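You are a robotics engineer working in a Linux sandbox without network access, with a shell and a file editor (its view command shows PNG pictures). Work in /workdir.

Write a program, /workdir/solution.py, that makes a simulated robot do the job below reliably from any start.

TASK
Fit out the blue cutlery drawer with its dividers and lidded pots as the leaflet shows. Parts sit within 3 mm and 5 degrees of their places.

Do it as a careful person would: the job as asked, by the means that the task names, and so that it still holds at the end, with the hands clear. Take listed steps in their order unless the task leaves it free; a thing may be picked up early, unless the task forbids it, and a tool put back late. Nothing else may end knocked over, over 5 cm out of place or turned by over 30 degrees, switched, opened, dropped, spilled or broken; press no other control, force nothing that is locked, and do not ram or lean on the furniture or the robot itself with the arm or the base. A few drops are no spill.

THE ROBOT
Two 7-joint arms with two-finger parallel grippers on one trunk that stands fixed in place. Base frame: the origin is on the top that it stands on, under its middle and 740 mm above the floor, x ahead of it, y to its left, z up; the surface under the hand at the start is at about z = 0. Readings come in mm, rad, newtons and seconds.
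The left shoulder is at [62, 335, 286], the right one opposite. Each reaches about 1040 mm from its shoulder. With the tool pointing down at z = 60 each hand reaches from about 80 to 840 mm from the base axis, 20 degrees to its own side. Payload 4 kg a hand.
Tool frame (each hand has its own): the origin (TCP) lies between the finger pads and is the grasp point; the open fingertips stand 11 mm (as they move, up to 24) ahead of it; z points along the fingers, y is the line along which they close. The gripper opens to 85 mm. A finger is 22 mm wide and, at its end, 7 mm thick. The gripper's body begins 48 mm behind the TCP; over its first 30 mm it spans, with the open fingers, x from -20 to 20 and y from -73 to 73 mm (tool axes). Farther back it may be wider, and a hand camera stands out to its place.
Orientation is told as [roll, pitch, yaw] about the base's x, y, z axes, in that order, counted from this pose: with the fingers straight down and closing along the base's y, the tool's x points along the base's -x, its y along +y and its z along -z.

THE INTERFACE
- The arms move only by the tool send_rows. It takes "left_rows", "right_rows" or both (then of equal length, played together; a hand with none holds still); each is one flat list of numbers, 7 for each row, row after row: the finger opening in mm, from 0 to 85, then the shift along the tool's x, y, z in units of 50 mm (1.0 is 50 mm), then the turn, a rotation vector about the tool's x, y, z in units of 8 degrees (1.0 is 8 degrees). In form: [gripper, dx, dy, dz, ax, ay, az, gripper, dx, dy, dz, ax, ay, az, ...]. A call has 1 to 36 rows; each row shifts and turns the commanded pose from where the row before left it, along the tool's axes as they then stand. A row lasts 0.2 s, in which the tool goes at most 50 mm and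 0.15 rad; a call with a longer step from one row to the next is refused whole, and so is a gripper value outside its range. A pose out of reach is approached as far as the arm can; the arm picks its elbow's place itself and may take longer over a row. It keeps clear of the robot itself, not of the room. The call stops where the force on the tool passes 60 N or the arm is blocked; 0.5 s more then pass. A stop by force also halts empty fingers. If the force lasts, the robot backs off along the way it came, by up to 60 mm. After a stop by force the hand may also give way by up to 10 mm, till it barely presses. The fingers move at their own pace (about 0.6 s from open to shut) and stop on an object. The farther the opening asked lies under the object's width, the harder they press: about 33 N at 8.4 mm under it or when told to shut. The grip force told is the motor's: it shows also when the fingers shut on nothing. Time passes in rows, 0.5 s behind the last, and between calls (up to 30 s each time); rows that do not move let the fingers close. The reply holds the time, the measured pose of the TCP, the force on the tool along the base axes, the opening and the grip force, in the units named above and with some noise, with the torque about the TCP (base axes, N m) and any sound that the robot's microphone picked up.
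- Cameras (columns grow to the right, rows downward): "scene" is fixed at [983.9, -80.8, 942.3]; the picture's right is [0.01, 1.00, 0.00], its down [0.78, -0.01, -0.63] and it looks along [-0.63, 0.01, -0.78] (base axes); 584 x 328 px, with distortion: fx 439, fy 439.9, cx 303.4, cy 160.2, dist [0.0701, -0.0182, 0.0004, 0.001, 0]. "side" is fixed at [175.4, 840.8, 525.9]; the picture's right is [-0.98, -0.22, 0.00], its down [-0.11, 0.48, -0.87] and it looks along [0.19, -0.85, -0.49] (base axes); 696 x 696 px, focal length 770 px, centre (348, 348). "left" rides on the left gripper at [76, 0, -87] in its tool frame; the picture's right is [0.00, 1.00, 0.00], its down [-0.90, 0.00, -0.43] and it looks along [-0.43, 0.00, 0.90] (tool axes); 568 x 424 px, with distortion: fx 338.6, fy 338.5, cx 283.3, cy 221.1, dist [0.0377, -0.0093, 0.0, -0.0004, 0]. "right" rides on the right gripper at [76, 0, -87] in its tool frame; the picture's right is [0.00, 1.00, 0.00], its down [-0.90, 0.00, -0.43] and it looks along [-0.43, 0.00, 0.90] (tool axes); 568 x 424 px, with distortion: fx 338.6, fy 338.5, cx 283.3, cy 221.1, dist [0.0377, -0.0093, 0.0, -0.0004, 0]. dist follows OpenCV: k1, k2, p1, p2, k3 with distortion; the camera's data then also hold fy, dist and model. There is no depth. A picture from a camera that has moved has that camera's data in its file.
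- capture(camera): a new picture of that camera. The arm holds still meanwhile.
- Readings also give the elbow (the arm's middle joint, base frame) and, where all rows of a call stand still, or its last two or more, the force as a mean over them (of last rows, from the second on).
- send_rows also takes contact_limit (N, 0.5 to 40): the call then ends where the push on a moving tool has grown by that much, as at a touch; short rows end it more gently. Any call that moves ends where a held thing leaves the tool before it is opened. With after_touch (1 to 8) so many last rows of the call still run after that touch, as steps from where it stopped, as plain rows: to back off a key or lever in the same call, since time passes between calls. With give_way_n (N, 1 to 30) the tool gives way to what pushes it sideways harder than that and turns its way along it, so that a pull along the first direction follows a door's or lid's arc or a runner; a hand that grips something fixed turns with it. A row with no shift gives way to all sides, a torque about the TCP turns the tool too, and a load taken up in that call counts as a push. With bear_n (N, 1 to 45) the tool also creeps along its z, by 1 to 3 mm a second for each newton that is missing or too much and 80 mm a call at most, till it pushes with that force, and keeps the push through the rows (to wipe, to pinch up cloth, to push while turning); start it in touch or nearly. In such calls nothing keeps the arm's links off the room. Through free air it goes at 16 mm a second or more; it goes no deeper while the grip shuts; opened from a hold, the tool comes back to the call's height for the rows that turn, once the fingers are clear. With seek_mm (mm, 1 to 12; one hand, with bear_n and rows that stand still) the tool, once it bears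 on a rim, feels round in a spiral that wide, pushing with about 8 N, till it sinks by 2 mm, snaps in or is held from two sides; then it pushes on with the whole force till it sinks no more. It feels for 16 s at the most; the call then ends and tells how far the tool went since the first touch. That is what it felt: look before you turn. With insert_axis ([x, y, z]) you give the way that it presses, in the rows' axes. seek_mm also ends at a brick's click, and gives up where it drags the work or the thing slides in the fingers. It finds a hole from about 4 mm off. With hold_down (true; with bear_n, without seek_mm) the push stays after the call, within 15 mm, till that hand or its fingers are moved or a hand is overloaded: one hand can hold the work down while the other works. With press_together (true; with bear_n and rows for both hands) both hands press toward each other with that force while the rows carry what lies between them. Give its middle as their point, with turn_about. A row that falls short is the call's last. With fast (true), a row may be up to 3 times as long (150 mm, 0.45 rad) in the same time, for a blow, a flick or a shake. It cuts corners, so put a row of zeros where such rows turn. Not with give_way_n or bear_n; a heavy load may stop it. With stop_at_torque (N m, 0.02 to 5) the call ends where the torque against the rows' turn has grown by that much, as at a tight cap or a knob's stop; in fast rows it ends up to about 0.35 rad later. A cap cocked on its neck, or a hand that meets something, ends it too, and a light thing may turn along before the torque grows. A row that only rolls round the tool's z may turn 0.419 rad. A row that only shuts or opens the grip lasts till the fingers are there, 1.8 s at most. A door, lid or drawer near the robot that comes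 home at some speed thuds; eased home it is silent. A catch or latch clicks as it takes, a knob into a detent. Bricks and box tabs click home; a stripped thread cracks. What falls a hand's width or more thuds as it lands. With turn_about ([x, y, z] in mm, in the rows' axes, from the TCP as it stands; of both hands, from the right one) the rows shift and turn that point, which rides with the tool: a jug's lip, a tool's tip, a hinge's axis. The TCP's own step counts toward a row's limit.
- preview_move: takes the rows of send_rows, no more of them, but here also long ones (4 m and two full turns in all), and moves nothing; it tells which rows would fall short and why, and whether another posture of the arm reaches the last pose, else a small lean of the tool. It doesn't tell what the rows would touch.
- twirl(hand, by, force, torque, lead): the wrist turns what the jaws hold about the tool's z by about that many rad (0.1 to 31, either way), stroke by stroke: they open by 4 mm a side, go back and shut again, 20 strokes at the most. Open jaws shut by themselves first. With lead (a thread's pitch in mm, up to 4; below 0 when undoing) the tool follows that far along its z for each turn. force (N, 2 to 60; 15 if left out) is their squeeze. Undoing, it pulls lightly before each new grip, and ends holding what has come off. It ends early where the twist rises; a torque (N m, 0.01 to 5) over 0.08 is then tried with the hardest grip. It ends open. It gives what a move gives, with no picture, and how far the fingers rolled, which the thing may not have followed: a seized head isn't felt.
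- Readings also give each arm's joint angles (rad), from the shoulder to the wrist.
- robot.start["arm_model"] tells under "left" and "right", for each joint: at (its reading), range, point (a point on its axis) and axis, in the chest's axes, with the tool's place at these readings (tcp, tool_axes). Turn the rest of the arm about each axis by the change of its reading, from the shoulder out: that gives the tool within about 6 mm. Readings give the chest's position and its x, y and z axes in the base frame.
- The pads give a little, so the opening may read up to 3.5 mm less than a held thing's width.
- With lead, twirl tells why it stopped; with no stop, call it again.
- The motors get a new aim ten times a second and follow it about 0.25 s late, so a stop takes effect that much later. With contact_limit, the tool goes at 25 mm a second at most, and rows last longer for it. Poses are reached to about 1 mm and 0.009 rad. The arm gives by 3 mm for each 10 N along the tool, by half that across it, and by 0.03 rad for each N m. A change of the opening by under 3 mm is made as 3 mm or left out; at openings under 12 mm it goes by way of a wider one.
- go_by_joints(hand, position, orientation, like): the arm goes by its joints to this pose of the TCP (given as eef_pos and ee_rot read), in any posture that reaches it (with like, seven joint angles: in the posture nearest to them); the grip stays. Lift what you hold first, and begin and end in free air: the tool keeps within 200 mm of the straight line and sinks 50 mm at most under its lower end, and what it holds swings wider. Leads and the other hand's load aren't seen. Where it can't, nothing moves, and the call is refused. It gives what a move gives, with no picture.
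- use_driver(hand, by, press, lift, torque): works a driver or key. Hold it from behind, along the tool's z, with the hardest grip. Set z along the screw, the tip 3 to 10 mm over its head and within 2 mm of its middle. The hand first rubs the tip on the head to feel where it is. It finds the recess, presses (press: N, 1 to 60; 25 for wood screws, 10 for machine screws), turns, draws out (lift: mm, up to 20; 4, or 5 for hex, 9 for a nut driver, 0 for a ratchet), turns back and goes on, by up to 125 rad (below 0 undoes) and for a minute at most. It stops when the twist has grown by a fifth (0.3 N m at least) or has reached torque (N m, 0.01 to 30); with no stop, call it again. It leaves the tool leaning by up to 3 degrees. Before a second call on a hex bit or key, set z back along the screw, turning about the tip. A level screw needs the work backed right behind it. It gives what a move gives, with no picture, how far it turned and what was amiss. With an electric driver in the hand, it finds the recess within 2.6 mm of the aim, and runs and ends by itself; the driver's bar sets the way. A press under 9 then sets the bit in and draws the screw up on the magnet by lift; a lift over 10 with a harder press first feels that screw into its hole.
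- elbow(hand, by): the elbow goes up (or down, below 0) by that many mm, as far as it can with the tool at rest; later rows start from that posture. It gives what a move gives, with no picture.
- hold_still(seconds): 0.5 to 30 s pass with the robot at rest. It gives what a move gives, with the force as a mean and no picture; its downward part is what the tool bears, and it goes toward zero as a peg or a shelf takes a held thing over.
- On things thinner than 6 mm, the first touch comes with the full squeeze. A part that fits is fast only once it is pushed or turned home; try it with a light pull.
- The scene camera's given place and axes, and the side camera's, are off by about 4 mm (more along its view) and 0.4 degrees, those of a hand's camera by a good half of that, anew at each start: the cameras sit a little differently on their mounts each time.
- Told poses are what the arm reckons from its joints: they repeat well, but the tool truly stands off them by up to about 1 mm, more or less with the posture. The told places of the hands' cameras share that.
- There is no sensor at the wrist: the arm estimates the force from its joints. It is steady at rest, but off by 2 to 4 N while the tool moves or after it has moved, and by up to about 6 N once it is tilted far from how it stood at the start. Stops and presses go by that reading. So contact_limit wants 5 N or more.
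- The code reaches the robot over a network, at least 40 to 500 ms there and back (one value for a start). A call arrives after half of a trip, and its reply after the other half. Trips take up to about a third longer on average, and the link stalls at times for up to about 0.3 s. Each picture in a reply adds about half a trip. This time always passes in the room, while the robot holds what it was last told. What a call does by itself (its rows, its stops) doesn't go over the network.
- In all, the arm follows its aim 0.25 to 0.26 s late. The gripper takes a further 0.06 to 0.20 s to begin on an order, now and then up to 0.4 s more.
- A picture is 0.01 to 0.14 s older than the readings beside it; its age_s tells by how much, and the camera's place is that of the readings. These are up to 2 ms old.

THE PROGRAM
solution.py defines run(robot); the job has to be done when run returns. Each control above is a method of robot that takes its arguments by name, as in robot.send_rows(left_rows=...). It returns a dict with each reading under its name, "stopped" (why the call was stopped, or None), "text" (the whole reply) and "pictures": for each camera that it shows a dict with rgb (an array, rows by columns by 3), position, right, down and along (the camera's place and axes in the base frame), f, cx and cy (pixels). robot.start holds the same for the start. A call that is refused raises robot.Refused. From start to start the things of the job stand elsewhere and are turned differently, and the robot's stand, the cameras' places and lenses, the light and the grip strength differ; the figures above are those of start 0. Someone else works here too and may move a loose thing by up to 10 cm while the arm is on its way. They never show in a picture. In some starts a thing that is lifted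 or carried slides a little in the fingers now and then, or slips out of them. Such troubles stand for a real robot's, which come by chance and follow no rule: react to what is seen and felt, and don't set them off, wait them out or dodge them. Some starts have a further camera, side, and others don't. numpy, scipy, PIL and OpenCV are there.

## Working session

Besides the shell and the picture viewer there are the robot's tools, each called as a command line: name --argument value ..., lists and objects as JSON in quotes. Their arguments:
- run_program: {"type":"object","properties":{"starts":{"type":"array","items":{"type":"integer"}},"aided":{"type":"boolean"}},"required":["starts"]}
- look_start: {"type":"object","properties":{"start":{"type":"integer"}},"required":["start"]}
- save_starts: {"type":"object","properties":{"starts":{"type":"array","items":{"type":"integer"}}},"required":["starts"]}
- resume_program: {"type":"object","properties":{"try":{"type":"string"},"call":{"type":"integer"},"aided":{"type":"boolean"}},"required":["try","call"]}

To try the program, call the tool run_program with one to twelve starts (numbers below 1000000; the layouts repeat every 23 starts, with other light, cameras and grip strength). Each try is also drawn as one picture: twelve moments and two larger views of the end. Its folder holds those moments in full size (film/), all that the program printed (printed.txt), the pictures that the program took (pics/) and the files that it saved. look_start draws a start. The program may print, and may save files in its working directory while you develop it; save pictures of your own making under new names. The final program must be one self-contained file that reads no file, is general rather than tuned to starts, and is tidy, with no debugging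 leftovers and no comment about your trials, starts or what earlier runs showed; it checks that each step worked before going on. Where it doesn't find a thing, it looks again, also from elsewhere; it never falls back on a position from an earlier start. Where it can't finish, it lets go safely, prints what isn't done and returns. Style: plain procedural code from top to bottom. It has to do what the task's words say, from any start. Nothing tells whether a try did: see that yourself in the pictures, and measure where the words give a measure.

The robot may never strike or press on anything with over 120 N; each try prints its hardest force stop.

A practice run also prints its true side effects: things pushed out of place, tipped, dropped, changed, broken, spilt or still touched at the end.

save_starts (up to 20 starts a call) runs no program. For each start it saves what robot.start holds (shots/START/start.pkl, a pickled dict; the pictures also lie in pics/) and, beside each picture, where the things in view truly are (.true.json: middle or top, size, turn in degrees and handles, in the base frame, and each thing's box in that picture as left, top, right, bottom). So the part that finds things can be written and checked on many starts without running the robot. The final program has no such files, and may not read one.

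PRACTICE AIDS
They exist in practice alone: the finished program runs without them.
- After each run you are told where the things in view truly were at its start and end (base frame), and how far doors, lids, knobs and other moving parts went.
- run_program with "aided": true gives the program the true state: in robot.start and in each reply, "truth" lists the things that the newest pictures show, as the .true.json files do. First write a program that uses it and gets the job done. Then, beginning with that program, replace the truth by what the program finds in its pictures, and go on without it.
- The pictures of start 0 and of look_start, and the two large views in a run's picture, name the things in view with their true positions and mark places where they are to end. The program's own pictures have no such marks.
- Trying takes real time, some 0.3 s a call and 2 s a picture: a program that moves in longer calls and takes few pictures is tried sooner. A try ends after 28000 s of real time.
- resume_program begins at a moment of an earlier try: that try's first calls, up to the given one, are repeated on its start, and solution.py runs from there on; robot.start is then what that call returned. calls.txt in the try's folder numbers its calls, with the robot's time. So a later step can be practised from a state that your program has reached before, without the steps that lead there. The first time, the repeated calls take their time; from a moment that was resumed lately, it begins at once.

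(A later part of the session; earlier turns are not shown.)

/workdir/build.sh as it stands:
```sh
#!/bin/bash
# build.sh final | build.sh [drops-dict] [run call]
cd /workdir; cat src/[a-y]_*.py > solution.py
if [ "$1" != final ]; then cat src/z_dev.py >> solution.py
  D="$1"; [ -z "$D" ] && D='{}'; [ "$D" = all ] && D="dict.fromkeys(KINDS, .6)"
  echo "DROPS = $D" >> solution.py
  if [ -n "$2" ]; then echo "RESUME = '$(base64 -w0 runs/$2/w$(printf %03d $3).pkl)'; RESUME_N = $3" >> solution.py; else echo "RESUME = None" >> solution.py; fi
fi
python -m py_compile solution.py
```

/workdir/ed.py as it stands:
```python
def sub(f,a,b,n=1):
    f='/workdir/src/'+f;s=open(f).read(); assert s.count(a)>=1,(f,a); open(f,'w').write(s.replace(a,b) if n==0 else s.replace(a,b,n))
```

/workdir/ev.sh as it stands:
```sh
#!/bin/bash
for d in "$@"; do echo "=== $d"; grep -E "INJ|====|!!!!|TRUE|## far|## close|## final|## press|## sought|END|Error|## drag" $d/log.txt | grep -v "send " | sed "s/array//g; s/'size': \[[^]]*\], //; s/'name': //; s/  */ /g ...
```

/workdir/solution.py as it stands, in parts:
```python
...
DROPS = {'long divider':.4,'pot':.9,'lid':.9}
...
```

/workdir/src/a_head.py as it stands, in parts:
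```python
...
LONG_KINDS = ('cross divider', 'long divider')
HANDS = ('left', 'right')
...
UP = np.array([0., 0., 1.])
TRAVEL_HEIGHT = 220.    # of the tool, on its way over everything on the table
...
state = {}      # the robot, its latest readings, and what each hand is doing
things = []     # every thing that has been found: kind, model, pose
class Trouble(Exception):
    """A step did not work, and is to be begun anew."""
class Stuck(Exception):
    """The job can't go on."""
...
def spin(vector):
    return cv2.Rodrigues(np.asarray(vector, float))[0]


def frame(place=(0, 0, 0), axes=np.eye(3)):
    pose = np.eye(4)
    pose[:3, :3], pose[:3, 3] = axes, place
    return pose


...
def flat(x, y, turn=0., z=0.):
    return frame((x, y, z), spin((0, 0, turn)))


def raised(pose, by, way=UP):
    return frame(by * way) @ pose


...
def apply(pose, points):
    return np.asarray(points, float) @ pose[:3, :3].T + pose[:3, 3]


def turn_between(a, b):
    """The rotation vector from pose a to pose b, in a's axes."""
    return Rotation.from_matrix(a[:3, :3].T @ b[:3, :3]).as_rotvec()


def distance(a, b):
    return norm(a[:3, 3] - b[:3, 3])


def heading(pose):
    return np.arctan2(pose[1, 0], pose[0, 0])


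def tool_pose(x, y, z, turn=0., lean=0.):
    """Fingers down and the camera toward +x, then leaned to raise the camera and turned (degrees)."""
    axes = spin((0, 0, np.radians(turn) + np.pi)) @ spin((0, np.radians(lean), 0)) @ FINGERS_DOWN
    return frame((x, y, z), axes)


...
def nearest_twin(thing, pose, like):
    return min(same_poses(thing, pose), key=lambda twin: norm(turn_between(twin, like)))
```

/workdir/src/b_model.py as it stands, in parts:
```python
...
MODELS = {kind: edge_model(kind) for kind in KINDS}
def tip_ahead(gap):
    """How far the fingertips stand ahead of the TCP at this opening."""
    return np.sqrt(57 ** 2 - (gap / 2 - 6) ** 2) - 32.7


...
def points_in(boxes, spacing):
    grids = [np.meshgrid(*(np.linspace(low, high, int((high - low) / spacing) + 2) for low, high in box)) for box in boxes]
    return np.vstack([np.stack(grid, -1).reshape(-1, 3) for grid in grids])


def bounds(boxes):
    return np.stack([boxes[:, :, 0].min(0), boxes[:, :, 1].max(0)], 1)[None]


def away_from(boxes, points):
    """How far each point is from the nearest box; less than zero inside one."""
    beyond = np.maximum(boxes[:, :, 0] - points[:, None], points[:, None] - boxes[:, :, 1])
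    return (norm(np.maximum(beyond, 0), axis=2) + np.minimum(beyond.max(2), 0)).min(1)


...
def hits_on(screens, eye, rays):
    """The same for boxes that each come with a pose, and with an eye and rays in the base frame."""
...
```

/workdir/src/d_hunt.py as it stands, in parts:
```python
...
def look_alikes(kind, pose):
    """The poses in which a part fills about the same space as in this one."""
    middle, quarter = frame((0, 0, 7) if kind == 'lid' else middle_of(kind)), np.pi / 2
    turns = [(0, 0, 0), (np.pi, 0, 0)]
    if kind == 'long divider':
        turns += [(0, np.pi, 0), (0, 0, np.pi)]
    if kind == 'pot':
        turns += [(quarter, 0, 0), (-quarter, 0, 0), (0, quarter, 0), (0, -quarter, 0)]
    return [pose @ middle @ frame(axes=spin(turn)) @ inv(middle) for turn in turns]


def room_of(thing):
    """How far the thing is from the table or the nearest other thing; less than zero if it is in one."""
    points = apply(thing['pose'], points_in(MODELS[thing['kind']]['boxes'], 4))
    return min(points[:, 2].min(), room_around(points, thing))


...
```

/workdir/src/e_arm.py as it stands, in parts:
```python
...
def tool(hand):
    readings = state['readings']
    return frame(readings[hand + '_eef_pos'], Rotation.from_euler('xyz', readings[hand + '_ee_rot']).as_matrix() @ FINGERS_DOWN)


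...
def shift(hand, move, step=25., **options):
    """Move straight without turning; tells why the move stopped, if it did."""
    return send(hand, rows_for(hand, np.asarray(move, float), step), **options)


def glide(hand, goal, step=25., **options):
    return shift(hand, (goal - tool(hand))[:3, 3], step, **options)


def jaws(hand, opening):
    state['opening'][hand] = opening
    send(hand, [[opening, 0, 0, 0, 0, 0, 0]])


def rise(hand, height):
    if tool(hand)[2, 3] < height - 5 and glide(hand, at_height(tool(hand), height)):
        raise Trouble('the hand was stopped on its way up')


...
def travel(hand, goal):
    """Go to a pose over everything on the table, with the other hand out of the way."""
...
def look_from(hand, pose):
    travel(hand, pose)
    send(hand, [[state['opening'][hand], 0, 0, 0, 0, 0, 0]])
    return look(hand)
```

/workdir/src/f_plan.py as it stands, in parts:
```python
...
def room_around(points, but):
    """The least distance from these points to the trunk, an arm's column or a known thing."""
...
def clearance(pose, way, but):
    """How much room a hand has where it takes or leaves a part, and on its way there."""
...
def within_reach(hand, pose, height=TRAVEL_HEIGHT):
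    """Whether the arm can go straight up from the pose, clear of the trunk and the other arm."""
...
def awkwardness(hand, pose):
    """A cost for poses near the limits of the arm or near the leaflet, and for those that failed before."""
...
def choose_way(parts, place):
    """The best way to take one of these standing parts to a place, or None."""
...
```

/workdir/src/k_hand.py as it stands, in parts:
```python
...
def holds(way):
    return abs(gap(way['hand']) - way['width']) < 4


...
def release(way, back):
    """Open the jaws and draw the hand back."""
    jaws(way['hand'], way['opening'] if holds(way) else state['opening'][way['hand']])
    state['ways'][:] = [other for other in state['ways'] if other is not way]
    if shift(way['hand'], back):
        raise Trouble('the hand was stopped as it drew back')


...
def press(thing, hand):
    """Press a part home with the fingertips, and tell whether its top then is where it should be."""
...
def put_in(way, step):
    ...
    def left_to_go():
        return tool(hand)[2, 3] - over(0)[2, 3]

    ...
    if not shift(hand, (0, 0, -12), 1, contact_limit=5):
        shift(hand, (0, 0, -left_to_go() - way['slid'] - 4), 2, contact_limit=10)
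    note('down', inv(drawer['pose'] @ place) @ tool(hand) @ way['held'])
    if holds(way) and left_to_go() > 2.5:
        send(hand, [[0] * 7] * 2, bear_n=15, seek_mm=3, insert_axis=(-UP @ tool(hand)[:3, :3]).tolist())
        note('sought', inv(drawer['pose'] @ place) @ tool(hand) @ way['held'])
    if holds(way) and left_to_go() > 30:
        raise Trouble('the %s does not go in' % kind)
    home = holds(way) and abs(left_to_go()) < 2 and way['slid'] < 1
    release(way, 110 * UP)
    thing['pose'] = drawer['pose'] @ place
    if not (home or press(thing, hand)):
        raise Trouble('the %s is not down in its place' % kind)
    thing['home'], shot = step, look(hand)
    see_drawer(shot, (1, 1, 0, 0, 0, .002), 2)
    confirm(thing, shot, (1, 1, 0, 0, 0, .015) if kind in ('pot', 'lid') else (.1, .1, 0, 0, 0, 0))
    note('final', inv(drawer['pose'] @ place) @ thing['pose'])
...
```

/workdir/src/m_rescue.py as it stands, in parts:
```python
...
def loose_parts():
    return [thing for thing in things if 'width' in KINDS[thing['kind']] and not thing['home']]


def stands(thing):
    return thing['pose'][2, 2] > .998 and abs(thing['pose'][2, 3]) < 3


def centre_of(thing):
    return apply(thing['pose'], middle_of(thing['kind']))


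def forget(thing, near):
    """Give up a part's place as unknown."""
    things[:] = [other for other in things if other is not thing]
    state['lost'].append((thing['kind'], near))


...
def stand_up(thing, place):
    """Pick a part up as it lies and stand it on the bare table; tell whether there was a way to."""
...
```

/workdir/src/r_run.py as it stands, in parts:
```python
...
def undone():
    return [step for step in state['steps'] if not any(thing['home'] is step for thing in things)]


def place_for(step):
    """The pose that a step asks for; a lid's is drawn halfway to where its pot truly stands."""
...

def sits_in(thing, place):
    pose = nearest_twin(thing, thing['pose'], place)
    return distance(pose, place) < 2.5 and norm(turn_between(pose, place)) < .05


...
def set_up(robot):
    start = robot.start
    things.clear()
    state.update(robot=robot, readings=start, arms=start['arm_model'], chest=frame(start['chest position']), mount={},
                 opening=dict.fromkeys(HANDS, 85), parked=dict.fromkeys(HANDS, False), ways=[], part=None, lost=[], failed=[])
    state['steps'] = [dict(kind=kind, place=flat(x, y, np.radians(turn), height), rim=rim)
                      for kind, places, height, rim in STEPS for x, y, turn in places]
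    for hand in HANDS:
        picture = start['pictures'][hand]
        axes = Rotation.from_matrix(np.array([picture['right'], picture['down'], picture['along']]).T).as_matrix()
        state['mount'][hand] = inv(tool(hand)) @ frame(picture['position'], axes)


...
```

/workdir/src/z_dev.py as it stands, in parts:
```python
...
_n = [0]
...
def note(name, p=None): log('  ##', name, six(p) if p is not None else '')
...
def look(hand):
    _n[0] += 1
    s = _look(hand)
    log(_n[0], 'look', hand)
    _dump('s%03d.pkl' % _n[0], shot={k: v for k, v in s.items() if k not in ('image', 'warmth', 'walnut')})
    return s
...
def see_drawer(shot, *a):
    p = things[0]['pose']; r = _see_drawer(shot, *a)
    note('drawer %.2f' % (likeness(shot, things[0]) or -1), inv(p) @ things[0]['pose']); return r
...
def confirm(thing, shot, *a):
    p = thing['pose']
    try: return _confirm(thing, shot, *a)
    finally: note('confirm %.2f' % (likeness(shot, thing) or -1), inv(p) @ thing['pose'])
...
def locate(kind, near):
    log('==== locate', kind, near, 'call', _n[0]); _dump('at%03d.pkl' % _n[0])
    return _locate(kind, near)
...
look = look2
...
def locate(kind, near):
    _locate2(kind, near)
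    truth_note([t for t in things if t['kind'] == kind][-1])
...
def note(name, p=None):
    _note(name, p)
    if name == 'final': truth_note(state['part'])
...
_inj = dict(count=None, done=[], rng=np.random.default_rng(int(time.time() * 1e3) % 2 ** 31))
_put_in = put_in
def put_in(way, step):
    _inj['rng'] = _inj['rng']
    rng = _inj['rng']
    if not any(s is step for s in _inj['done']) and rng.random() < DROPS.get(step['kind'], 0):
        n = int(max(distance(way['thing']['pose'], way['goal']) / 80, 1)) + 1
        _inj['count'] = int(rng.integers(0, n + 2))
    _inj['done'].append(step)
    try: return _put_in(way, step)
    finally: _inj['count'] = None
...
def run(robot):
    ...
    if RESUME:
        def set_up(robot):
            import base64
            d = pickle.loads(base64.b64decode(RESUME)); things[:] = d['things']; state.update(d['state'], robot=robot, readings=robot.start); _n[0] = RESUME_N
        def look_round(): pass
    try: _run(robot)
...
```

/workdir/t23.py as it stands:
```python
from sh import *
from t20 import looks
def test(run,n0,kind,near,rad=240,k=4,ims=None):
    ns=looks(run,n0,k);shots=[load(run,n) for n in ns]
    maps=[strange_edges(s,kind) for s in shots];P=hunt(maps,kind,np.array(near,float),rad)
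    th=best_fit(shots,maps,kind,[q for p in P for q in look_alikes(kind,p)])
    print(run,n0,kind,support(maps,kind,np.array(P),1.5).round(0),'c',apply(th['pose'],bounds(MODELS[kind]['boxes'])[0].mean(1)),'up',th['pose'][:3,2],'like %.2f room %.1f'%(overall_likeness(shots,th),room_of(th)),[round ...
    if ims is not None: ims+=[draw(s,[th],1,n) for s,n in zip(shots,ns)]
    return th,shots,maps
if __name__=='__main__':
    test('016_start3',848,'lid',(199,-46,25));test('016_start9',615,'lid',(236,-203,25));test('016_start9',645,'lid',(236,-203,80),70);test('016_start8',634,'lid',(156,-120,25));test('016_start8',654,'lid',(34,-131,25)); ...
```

View /workdir/pics/a.png

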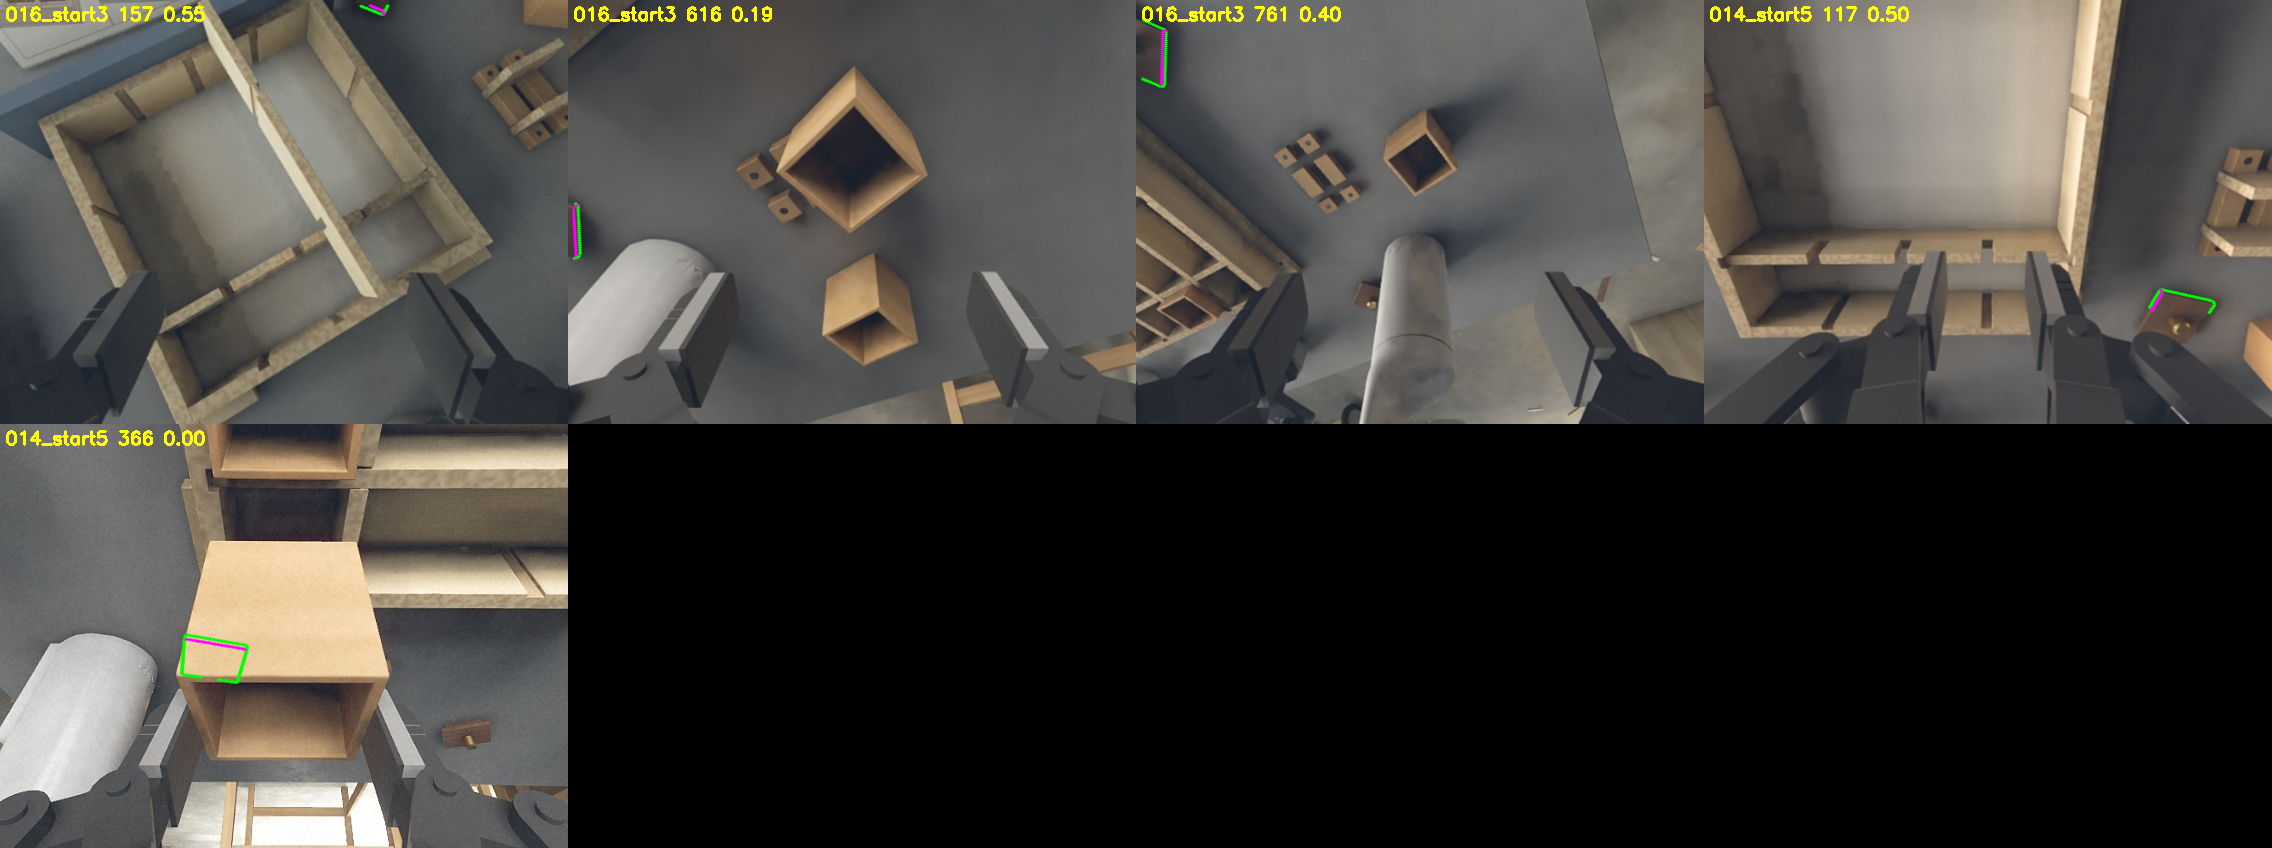

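```bash
cd /workdir; python - <<'E'
from ed import sub
sub('d_hunt.py',"""    return [pose @ middle @ frame(axes=spin(turn)) @ inv(middle) for turn in turns]
""","""    lifts = (0, -5, 5) if kind == 'lid' else (0,)
    return [pose @ middle @ frame((0, 0, lift), spin(turn)) @ inv(middle) for turn in turns for lift in lifts]
""")
s=open('src/k_hand.py').read()
a=s.index("    home = holds(way) and abs(left_to_go())")
s=s[:a]+'''    felt_home = holds(way) and abs(left_to_go()) < 2 and way['slid'] < 1
    release(way, 110 * UP)
    step['pressed'] = False
    make_sure(thing, hand, step, place, felt_home)
'''
s=s.replace("def put_in(way, step):",'''def make_sure(thing, hand, step, place, felt_home):
    """With the hand over a part's place in the drawer, check by touch and by sight that the part is home."""
    kind, drawer = thing['kind'], things[0]
    thing['pose'] = drawer['pose'] @ place
    if not felt_home:
        step['pressed'] = True
        if not press(thing, hand):
            raise Trouble('the %s is not down in its place' % kind)
    thing['home'], shot = step, look(hand)
    see_drawer(shot, (1, 1, 0, 0, 0, .002), 2)
    confirm(thing, shot, (1, 1, 0, 0, 0, .015) if kind in ('pot', 'lid') else (.1, .1, 0, 0, 0, 0))
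    note('final', inv(drawer['pose'] @ place) @ thing['pose'])
    state['part'] = None


def put_in(way, step):''')
open('src/k_hand.py','w').write(s)
s=open('src/r_run.py').read()
a=s.index("def sits_in");b=s.index("def set_up")
s=s[:a]+'''def press_in(thing, steps):
    """If a fallen part has landed all but in one of these places, press it home; tell whether it had."""
    for step in steps:
        place = place_for(step)
        pose = nearest_twin(thing, thing['pose'], place)
        if (step['kind'] == thing['kind'] and not step['pressed'] and distance(pose, place) < 8
                and norm((pose - place)[:2, 3]) < 4 and norm(turn_between(pose, place)) < .14):
            thing['pose'] = place
            way = choose_way([thing], place)
            if way:
                state['part'] = thing
                see_drawer(look_from(way['hand'], raised(place @ way['grip'], 110)), (3, 3, 0, 0, 0, .01), 4)
                make_sure(thing, way['hand'], step, inv(things[0]['pose']) @ place_for(step), False)
                return True
            thing['pose'] = pose
    return False


def to_table(thing):
    return stand_up(thing, place_for(next(step for step in undone() if step['kind'] == thing['kind'])))


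def rescue(thing, steps):
    """Get a part that can't be put in as it lies onto the bare table, or else make room for that."""
    others = [other for other in loose_parts() if other is not thing and room_around(body_of(thing), None, [other]) < 30]
    if not (press_in(thing, steps) or to_table(thing) or any(to_table(other) for other in others) or drag(thing)):
        raise Stuck('no hand can get at a %s' % thing['kind'])


def work_on(steps):
    """Do the next thing that brings a part to the place of the first of these steps."""
    kind = steps[0]['kind']
    fallen = [thing for thing in loose_parts() if not stands(thing)]
    parts = [thing for thing in loose_parts() if thing['kind'] == kind]
    if state['lost']:
        locate(*state['lost'][0])
        state['lost'].pop(0)
    elif not parts:
        locate(kind, apply(things[0]['pose'], (0, 330 if kind in LONG_KINDS else -330, 25)))
    elif not fallen and (way := choose_way(parts, place_for(steps[0]))):
        put_in(way, steps[0])
    else:
        rescue((fallen + parts)[0], steps)


'''+s[b:]
s=s.replace("rim=rim)","rim=rim, pressed=False)")
s=s.replace("""room_around(body_of(thing), None, [other]) < 30]""","""room_between(thing, other) < 45]""")
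open('src/r_run.py','w').write(s)
s=open('src/m_rescue.py').read()
s=s.replace("def forget(",'''def room_between(thing, other):
    points = apply(inv(other['pose']) @ thing['pose'], MODELS[thing['kind']]['points'])
    return away_from(MODELS[other['kind']]['boxes'], points).min()


def forget(''')
s=s.rstrip()+'''


def drag(thing):
    """Draw a part that no grip can reach toward more room, under the shut fingertips; tell whether there was a way to."""
    lying, kind = thing['pose'], thing['kind']
    points = apply(lying, points_in(MODELS[kind]['boxes'], 9))
    floor = min(0, room_of(thing)) - 1
    above = centre_of(thing) + 200 * UP
    top = above - UP * hits_on([(bounds(MODELS[kind]['boxes']), lying)], above, -UP[None])
    moves = []
    for angle in heading(things[0]['pose']) + np.arange(8) * np.pi / 4:
        for length in range(6, 61, 6):
            move = apply(flat(0, 0, angle), (length, 0, 0))
            if room_around(points + move + 2 * UP, thing) < floor:
                break
            rooms = [room_around(part + move + 30 * UP, thing) for part in np.array_split(points, 8)]
            moves.append((np.mean(rooms) - length / 50, move))
    for _, move in sorted(moves, key=lambda pair: -pair[0])[:6]:
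        shut = dict(opening=0, width=0)
        poses = [(hand, tool_pose(*(top + tip_ahead(0) * UP), turn)) for hand in HANDS for turn in range(0, 360, 30)]
        for hand, pose in sorted(poses, key=lambda pair: awkwardness(*pair)):
            if all(within_reach(hand, end) and clearance(end, shut, thing) > 1.5 for end in (pose, frame(move) @ pose)):
                travel(hand, raised(pose, 100))
                jaws(hand, 0)
                glide(hand, raised(pose, 20), 10, contact_limit=8)
                glide(hand, raised(pose, -15), 2, contact_limit=6)
                shift(hand, move, 3, bear_n=6)
                note('drag %s' % move, tool(hand))
                rise(hand, TRAVEL_HEIGHT)
                forget(thing, centre_of(thing) + move)
                return True
    return False


'''
open('src/m_rescue.py','w').write(s)
sub('z_dev.py',"if not any(s is step for s in _inj['done']) and rng.random() < DROPS.get(step['kind'], 0):","if rng.random() < DROPS.get(step['kind'], 0) - sum(s is step for s in _inj['done']):")
sub('z_dev.py',"robot=robot, readings=robot.start); _n[0] = RESUME_N","robot=robot, readings=robot.start); _n[0] = RESUME_N\n            for s in state['steps']: s.setdefault('pressed', False)")
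E
python t23.py | head -3; ls runs/016_start9/w*.pkl runs/016_start3/w*.pkl runs/016_start8/w*.pkl | tr '\n' ' '; ./build.sh "{'lid':3}" 016_start9 484
```

```text
016_start3 848 lid [87.] c [187.31 -33.32  83.56] up [-0.14  0.    0.99] like 0.89 room -0.5 [0.96, 0.76, 0.82, 0.81]
016_start9 615 lid [74.] c [ 235.32 -201.46   79.88] up [-0.03 -0.    1.  ] like 0.94 room -0.9 [0.95, 0.83, 0.79, 0.93]
016_start9 645 lid [81.] c [ 235.95 -201.99   80.72] up [ 0.03 -0.01  1.  ] like 0.81 room -0.4 [0.83, 0.78, 0.73, 0.78]
runs/016_start3/w073.pkl runs/016_start3/w109.pkl runs/016_start3/w138.pkl runs/016_start3/w166.pkl runs/016_start3/w189.pkl runs/016_start3/w227.pkl runs/016_start3/w255.pkl runs/016_start3/w282.pkl runs/016_start3/w305.pkl runs/016_start3/w343.pkl runs/016_start3/w370.pkl runs/016_start3/w398.pkl runs/016_start3/w438.pkl runs/016_start3/w481.pkl runs/016_start3/w525.pkl runs/016_start3/w564.pkl runs/016_start3/w588.pkl runs/016_start3/w621.pkl runs/016_start3/w644.pkl runs/016_start3/w665.pkl runs/016_start3/w698.pkl runs/016_start3/w730.pkl runs/016_start3/w750.pkl runs/016_start3/w784.pkl runs/016_start3/w820.pkl runs/016_start3/w848.pkl runs/016_start8/w073.pkl runs/016_start8/w112.pkl runs/016_start8/w148.pkl runs/016_start8/w182.pkl runs/016_start8/w218.pkl runs/016_start8/w257.pkl runs/016_start8/w299.pkl runs/016_start8/w324.pkl runs/016_start8/w357.pkl runs/016_start8/w396.pkl runs/016_start8/w431.pkl runs/016_start8/w456.pkl runs/016_start8/w489.pkl runs/016_start8/w528.pkl runs/016_start8/w568.pkl runs/016_start8/w607.pkl runs/016_start8/w634.pkl runs/016_start8/w654.pkl runs/016_start8/w681.pkl runs/016_start8/w712.pkl runs/016_start9/w073.pkl runs/016_start9/w116.pkl runs/016_start9/w154.pkl runs/016_start9/w190.pkl runs/016_start9/w227.pkl runs/016_start9/w265.pkl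 runs/016_start9/w306.pkl runs/016_start9/w331.pkl runs/016_start9/w364.pkl runs/016_start9/w399.pkl runs/016_start9/w420.pkl runs/016_start9/w453.pkl runs/016_start9/w491.pkl runs/016_start9/w512.pkl runs/016_start9/w546.pkl runs/016_start9/w583.pkl runs/016_start9/w615.pkl runs/016_start9/w661.pkl Traceback (most recent call last):
  File "/workdir/t23.py", line 11, in <module>
    test('016_start3',848,'lid',(199,-46,25));test('016_start9',615,'lid',(236,-203,25));test('016_start9',645,'lid',(236,-203,80),70);test('016_start8',634,'lid',(156,-120,25));test('016_start8',654,'lid',(34,-131,25));test('016_start9',512,'lid',(227,-575,25))
                                                                                                                                       ~~~~^^^^^^^^^^^^^^^^^^^^^^^^^^^^^^^^^^^^^^
  File "/workdir/t23.py", line 7, in test
    print(run,n0,kind,support(maps,kind,np.array(P),1.5).round(0),'c',apply(th['pose'],bounds(MODELS[kind]['boxes'])[0].mean(1)),'up',th['pose'][:3,2],'like %.2f room %.1f'%(overall_likeness(shots,th),room_of(th)),[round(likeness(s,th) or -1,2) for s in shots],flush=True)
    ~~~~~^^^^^^^^^^^^^^^^^^^^^^^^^^^^^^^^^^^^^^^^^^^^^^^^^^^^^^^^^^^^^^^^^^^^^^^^^^^^^^^^^^^^^^^^^^^^^^^^^^^^^^^^^^^^^^^^^^^^^^^^^^^^^^^^^^^^^^^^^^^^^^^^^^^^^^^^^^^^^^^^^^^^^^^^^^^^^^^^^^^^^^^^^^^^^^^^^^^^^^^^^^^^^^^^^^^^^^^^^^^^^^^^^^^^^^^^^^^^^^^^^^^^^^^^^^^^^^^^^^^^^^^
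BrokenPipeError: [Errno 32] Broken pipe
Exception ignored on flushing sys.stdout:
BrokenPipeError: [Errno 32] Broken pipe
base64: runs/016_start9/w484.pkl: No such file or directory
```

```bash
cd /workdir; ./build.sh "{'lid':3}" 016_start9 491
```

```text
(no output)
```

resume_program --try "runs/016_start9" --call 491 --aided true

```text
start 9: the program ran to its end; ended at 1480 s after 311 calls; force stops 0; side effects: none; picture: runs/017_start9/film.png
truly, at the start (base frame, mm): cross divider middle [360.0, 345.0, 23.0], turned 0.0 degrees; long divider middle [360.0, 300.0, 23.0], turned 180.0 degrees; long divider middle [360.0, 255.0, 23.0], turned 180.0 degrees; long divider middle [360.0, 210.0, 23.0], turned 180.0 degrees; short divider middle [270.0, -400.0, 23.0], turned -90.0 degrees; beech pot middle [467.0, -381.0, 32.0], turned 7.0 degrees; walnut lid middle [227.0, -578.0, 13.0], turned 19.0 degrees; short divider middle [320.0, -400.0, 23.0], turned -90.0 degrees; beech pot middle [189.0, -469.0, 32.0], turned -99.0 degrees; walnut lid middle [459.0, -618.0, 13.0], turned -58.0 degrees; cutlery drawer middle [366.0, -100.0, 40.0], turned 90.0 degrees; leaflet middle [699.0, -150.0, 133.0], turned -90.0 degrees
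truly, at the end (base frame, mm): cross divider middle [271.0, -100.0, 32.0], turned -90.0 degrees; long divider middle [341.0, -100.0, 32.0], turned -180.0 degrees; long divider middle [340.0, -31.0, 32.0], turned 180.0 degrees; long divider middle [340.0, -169.0, 32.0], turned 180.0 degrees; short divider middle [386.0, -66.0, 32.0], turned 90.0 degrees; beech pot middle [235.0, -135.0, 41.0], turned 90.0 degrees; walnut lid middle [229.0, -57.0, 36.0], turned -45.0 degrees; short divider middle [386.0, 4.0, 32.0], turned 90.0 degrees; beech pot middle [235.0, -203.0, 41.0], turned 90.0 degrees; walnut lid middle [459.0, -618.0, 13.0], turned -58.0 degrees; electric cross screwdriver middle [78.0, 869.0, 159.0], turned 0.0 degrees
Beginning anew, as the lid could not be lifted
Beginning anew, as the hand was stopped on its way
Beginning anew, as the hand was stopped on its way
Stopping, as no hand can get at a lid
Not done: the lid at x = -104, y = -34 in the drawer
Not done: the lid at x = -104, y = -104 in the drawer
```

```bash
cd /workdir; W=400 ./ev.sh runs/017_start9; python sh.py 017_start9 $(grep " look" runs/017_start9/log.txt | tail -6 | sed 's/ look.*//') 
```

```text
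=== runs/017_start9
==== take lid [227.32 -577.46 -0.07 | 0.0 -0.3 331.8] right tool [ 227.31 -577.46 36.69] z [ 0. 0. -1.] width 16 call 495
!!!! TROUBLE the lid could not be lifted call 510
==== locate lid [ 226. -577.1 25. ] call 512
 ## far 0.94 [228.53 -579.52 -0.64 | -81.4 10.0 1973.0]
 ## close 0.93 room -1.7 [228.08 -579.03 -0.41 | -58.2 32.7 1969.1]
 ## TRUE {'walnut lid', 'centre': [228.0, -579.0, 13.0], 'yaw': 23.0, 'tilt': 0, 'foot_top_z': [0.0, 26.0]} mine [ 228.08 -579.03 13. ] x [-0.39 0.92 0. ] up [0. 0. 1.]
==== take lid [228.08 -579.03 0.00 | 0.0 0.0 1969.6] right tool [ 228.08 -579.03 36.76] z [ 0. 0. -1.] width 16 call 550
#### INJECTED DROP lid [ 234.5 -178.1 132.2]
!!!! TROUBLE the hand was stopped on its way call 573
==== locate lid [ 233.4 -178.6 25. ] call 575
 ## far 0.90 [232.55 -177.34 73.28 | 30.5 -21.1 -3126.0]
 ## close 0.96 room 0.2 [232.38 -177.80 72.74 | 27.9 -12.5 -3128.7]
 ## TRUE {'walnut lid', 'centre': [233.0, -178.0, 86.0], 'yaw': 91.0, 'tilt': 0, 'foot_top_z': [73.0, 99.0]} mine [ 232.15 -177.7 85.74] x [-1. -0.01 -0.02] up [-0.02 0.01 1. ]
==== plan 2.3s lid call 609 [('left', ([ 0. , -0. , 36.26]), ([ 0., 0., -1.]), ([1., 0., 0.]), 'w 16 o 36 c 7.7'), None] False [340.28 125.16 0.00 | -0.0 -0.0 -1571.9]
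==== take lid [232.38 -177.80 72.74 | 27.9 -12.5 -3128.7] left tool [ 231.73 -177.52 109. ] z [ 0.02 -0.01 -1. ] width 16 call 609
==== take lid [341.51 124.39 -0.08 | 0.0 -0.2 -1571.4] right tool [341.51 124.4 36.69] z [ 0. -0. -1.] width 16 call 637
#### INJECTED DROP lid [257.1 -80.7 133.8]
!!!! TROUBLE the hand was stopped on its way call 656
==== locate lid [256.9 -80.9 25. ] call 658
 ## far 0.70 [227.07 -62.12 36.93 | 1500.4 -633.1 1925.5]
 ## close 0.53 room 1.0 [228.59 -57.81 34.69 | 471.6 1157.1 -690.8]
 ## far 0.68 [225.21 -58.69 44.26 | 1326.2 520.9 665.8]
 ## close 0.32 room 0.8 [233.10 -55.90 36.36 | 1229.2 536.7 670.0]
 ## far 0.68 [220.11 -50.66 35.18 | 568.6 1637.8 -598.7]
 ## close 0.49 room 0.3 [233.85 -62.91 45.54 | -1564.4 -629.0 602.7]
 ## far 0.88 [235.84 -169.85 45.28 | 1689.7 -6.7 10.4]
 ## close 0.66 room -7.0 [241.95 -240.04 19.21 | 626.6 -732.0 1450.8]
 ## TRUE {'walnut lid', 'centre': [229.0, -57.0, 36.0], 'yaw': -45.0, 'tilt': 105, 'foot_top_z': [5.0, 67.0]} mine [ 241.12 -249.98 27.55] x [-0.02 0.64 0.76] up [-0.06 -0.76 0.64]
==== plan 4.4s lid call 800 None None None
END 2 undone
```

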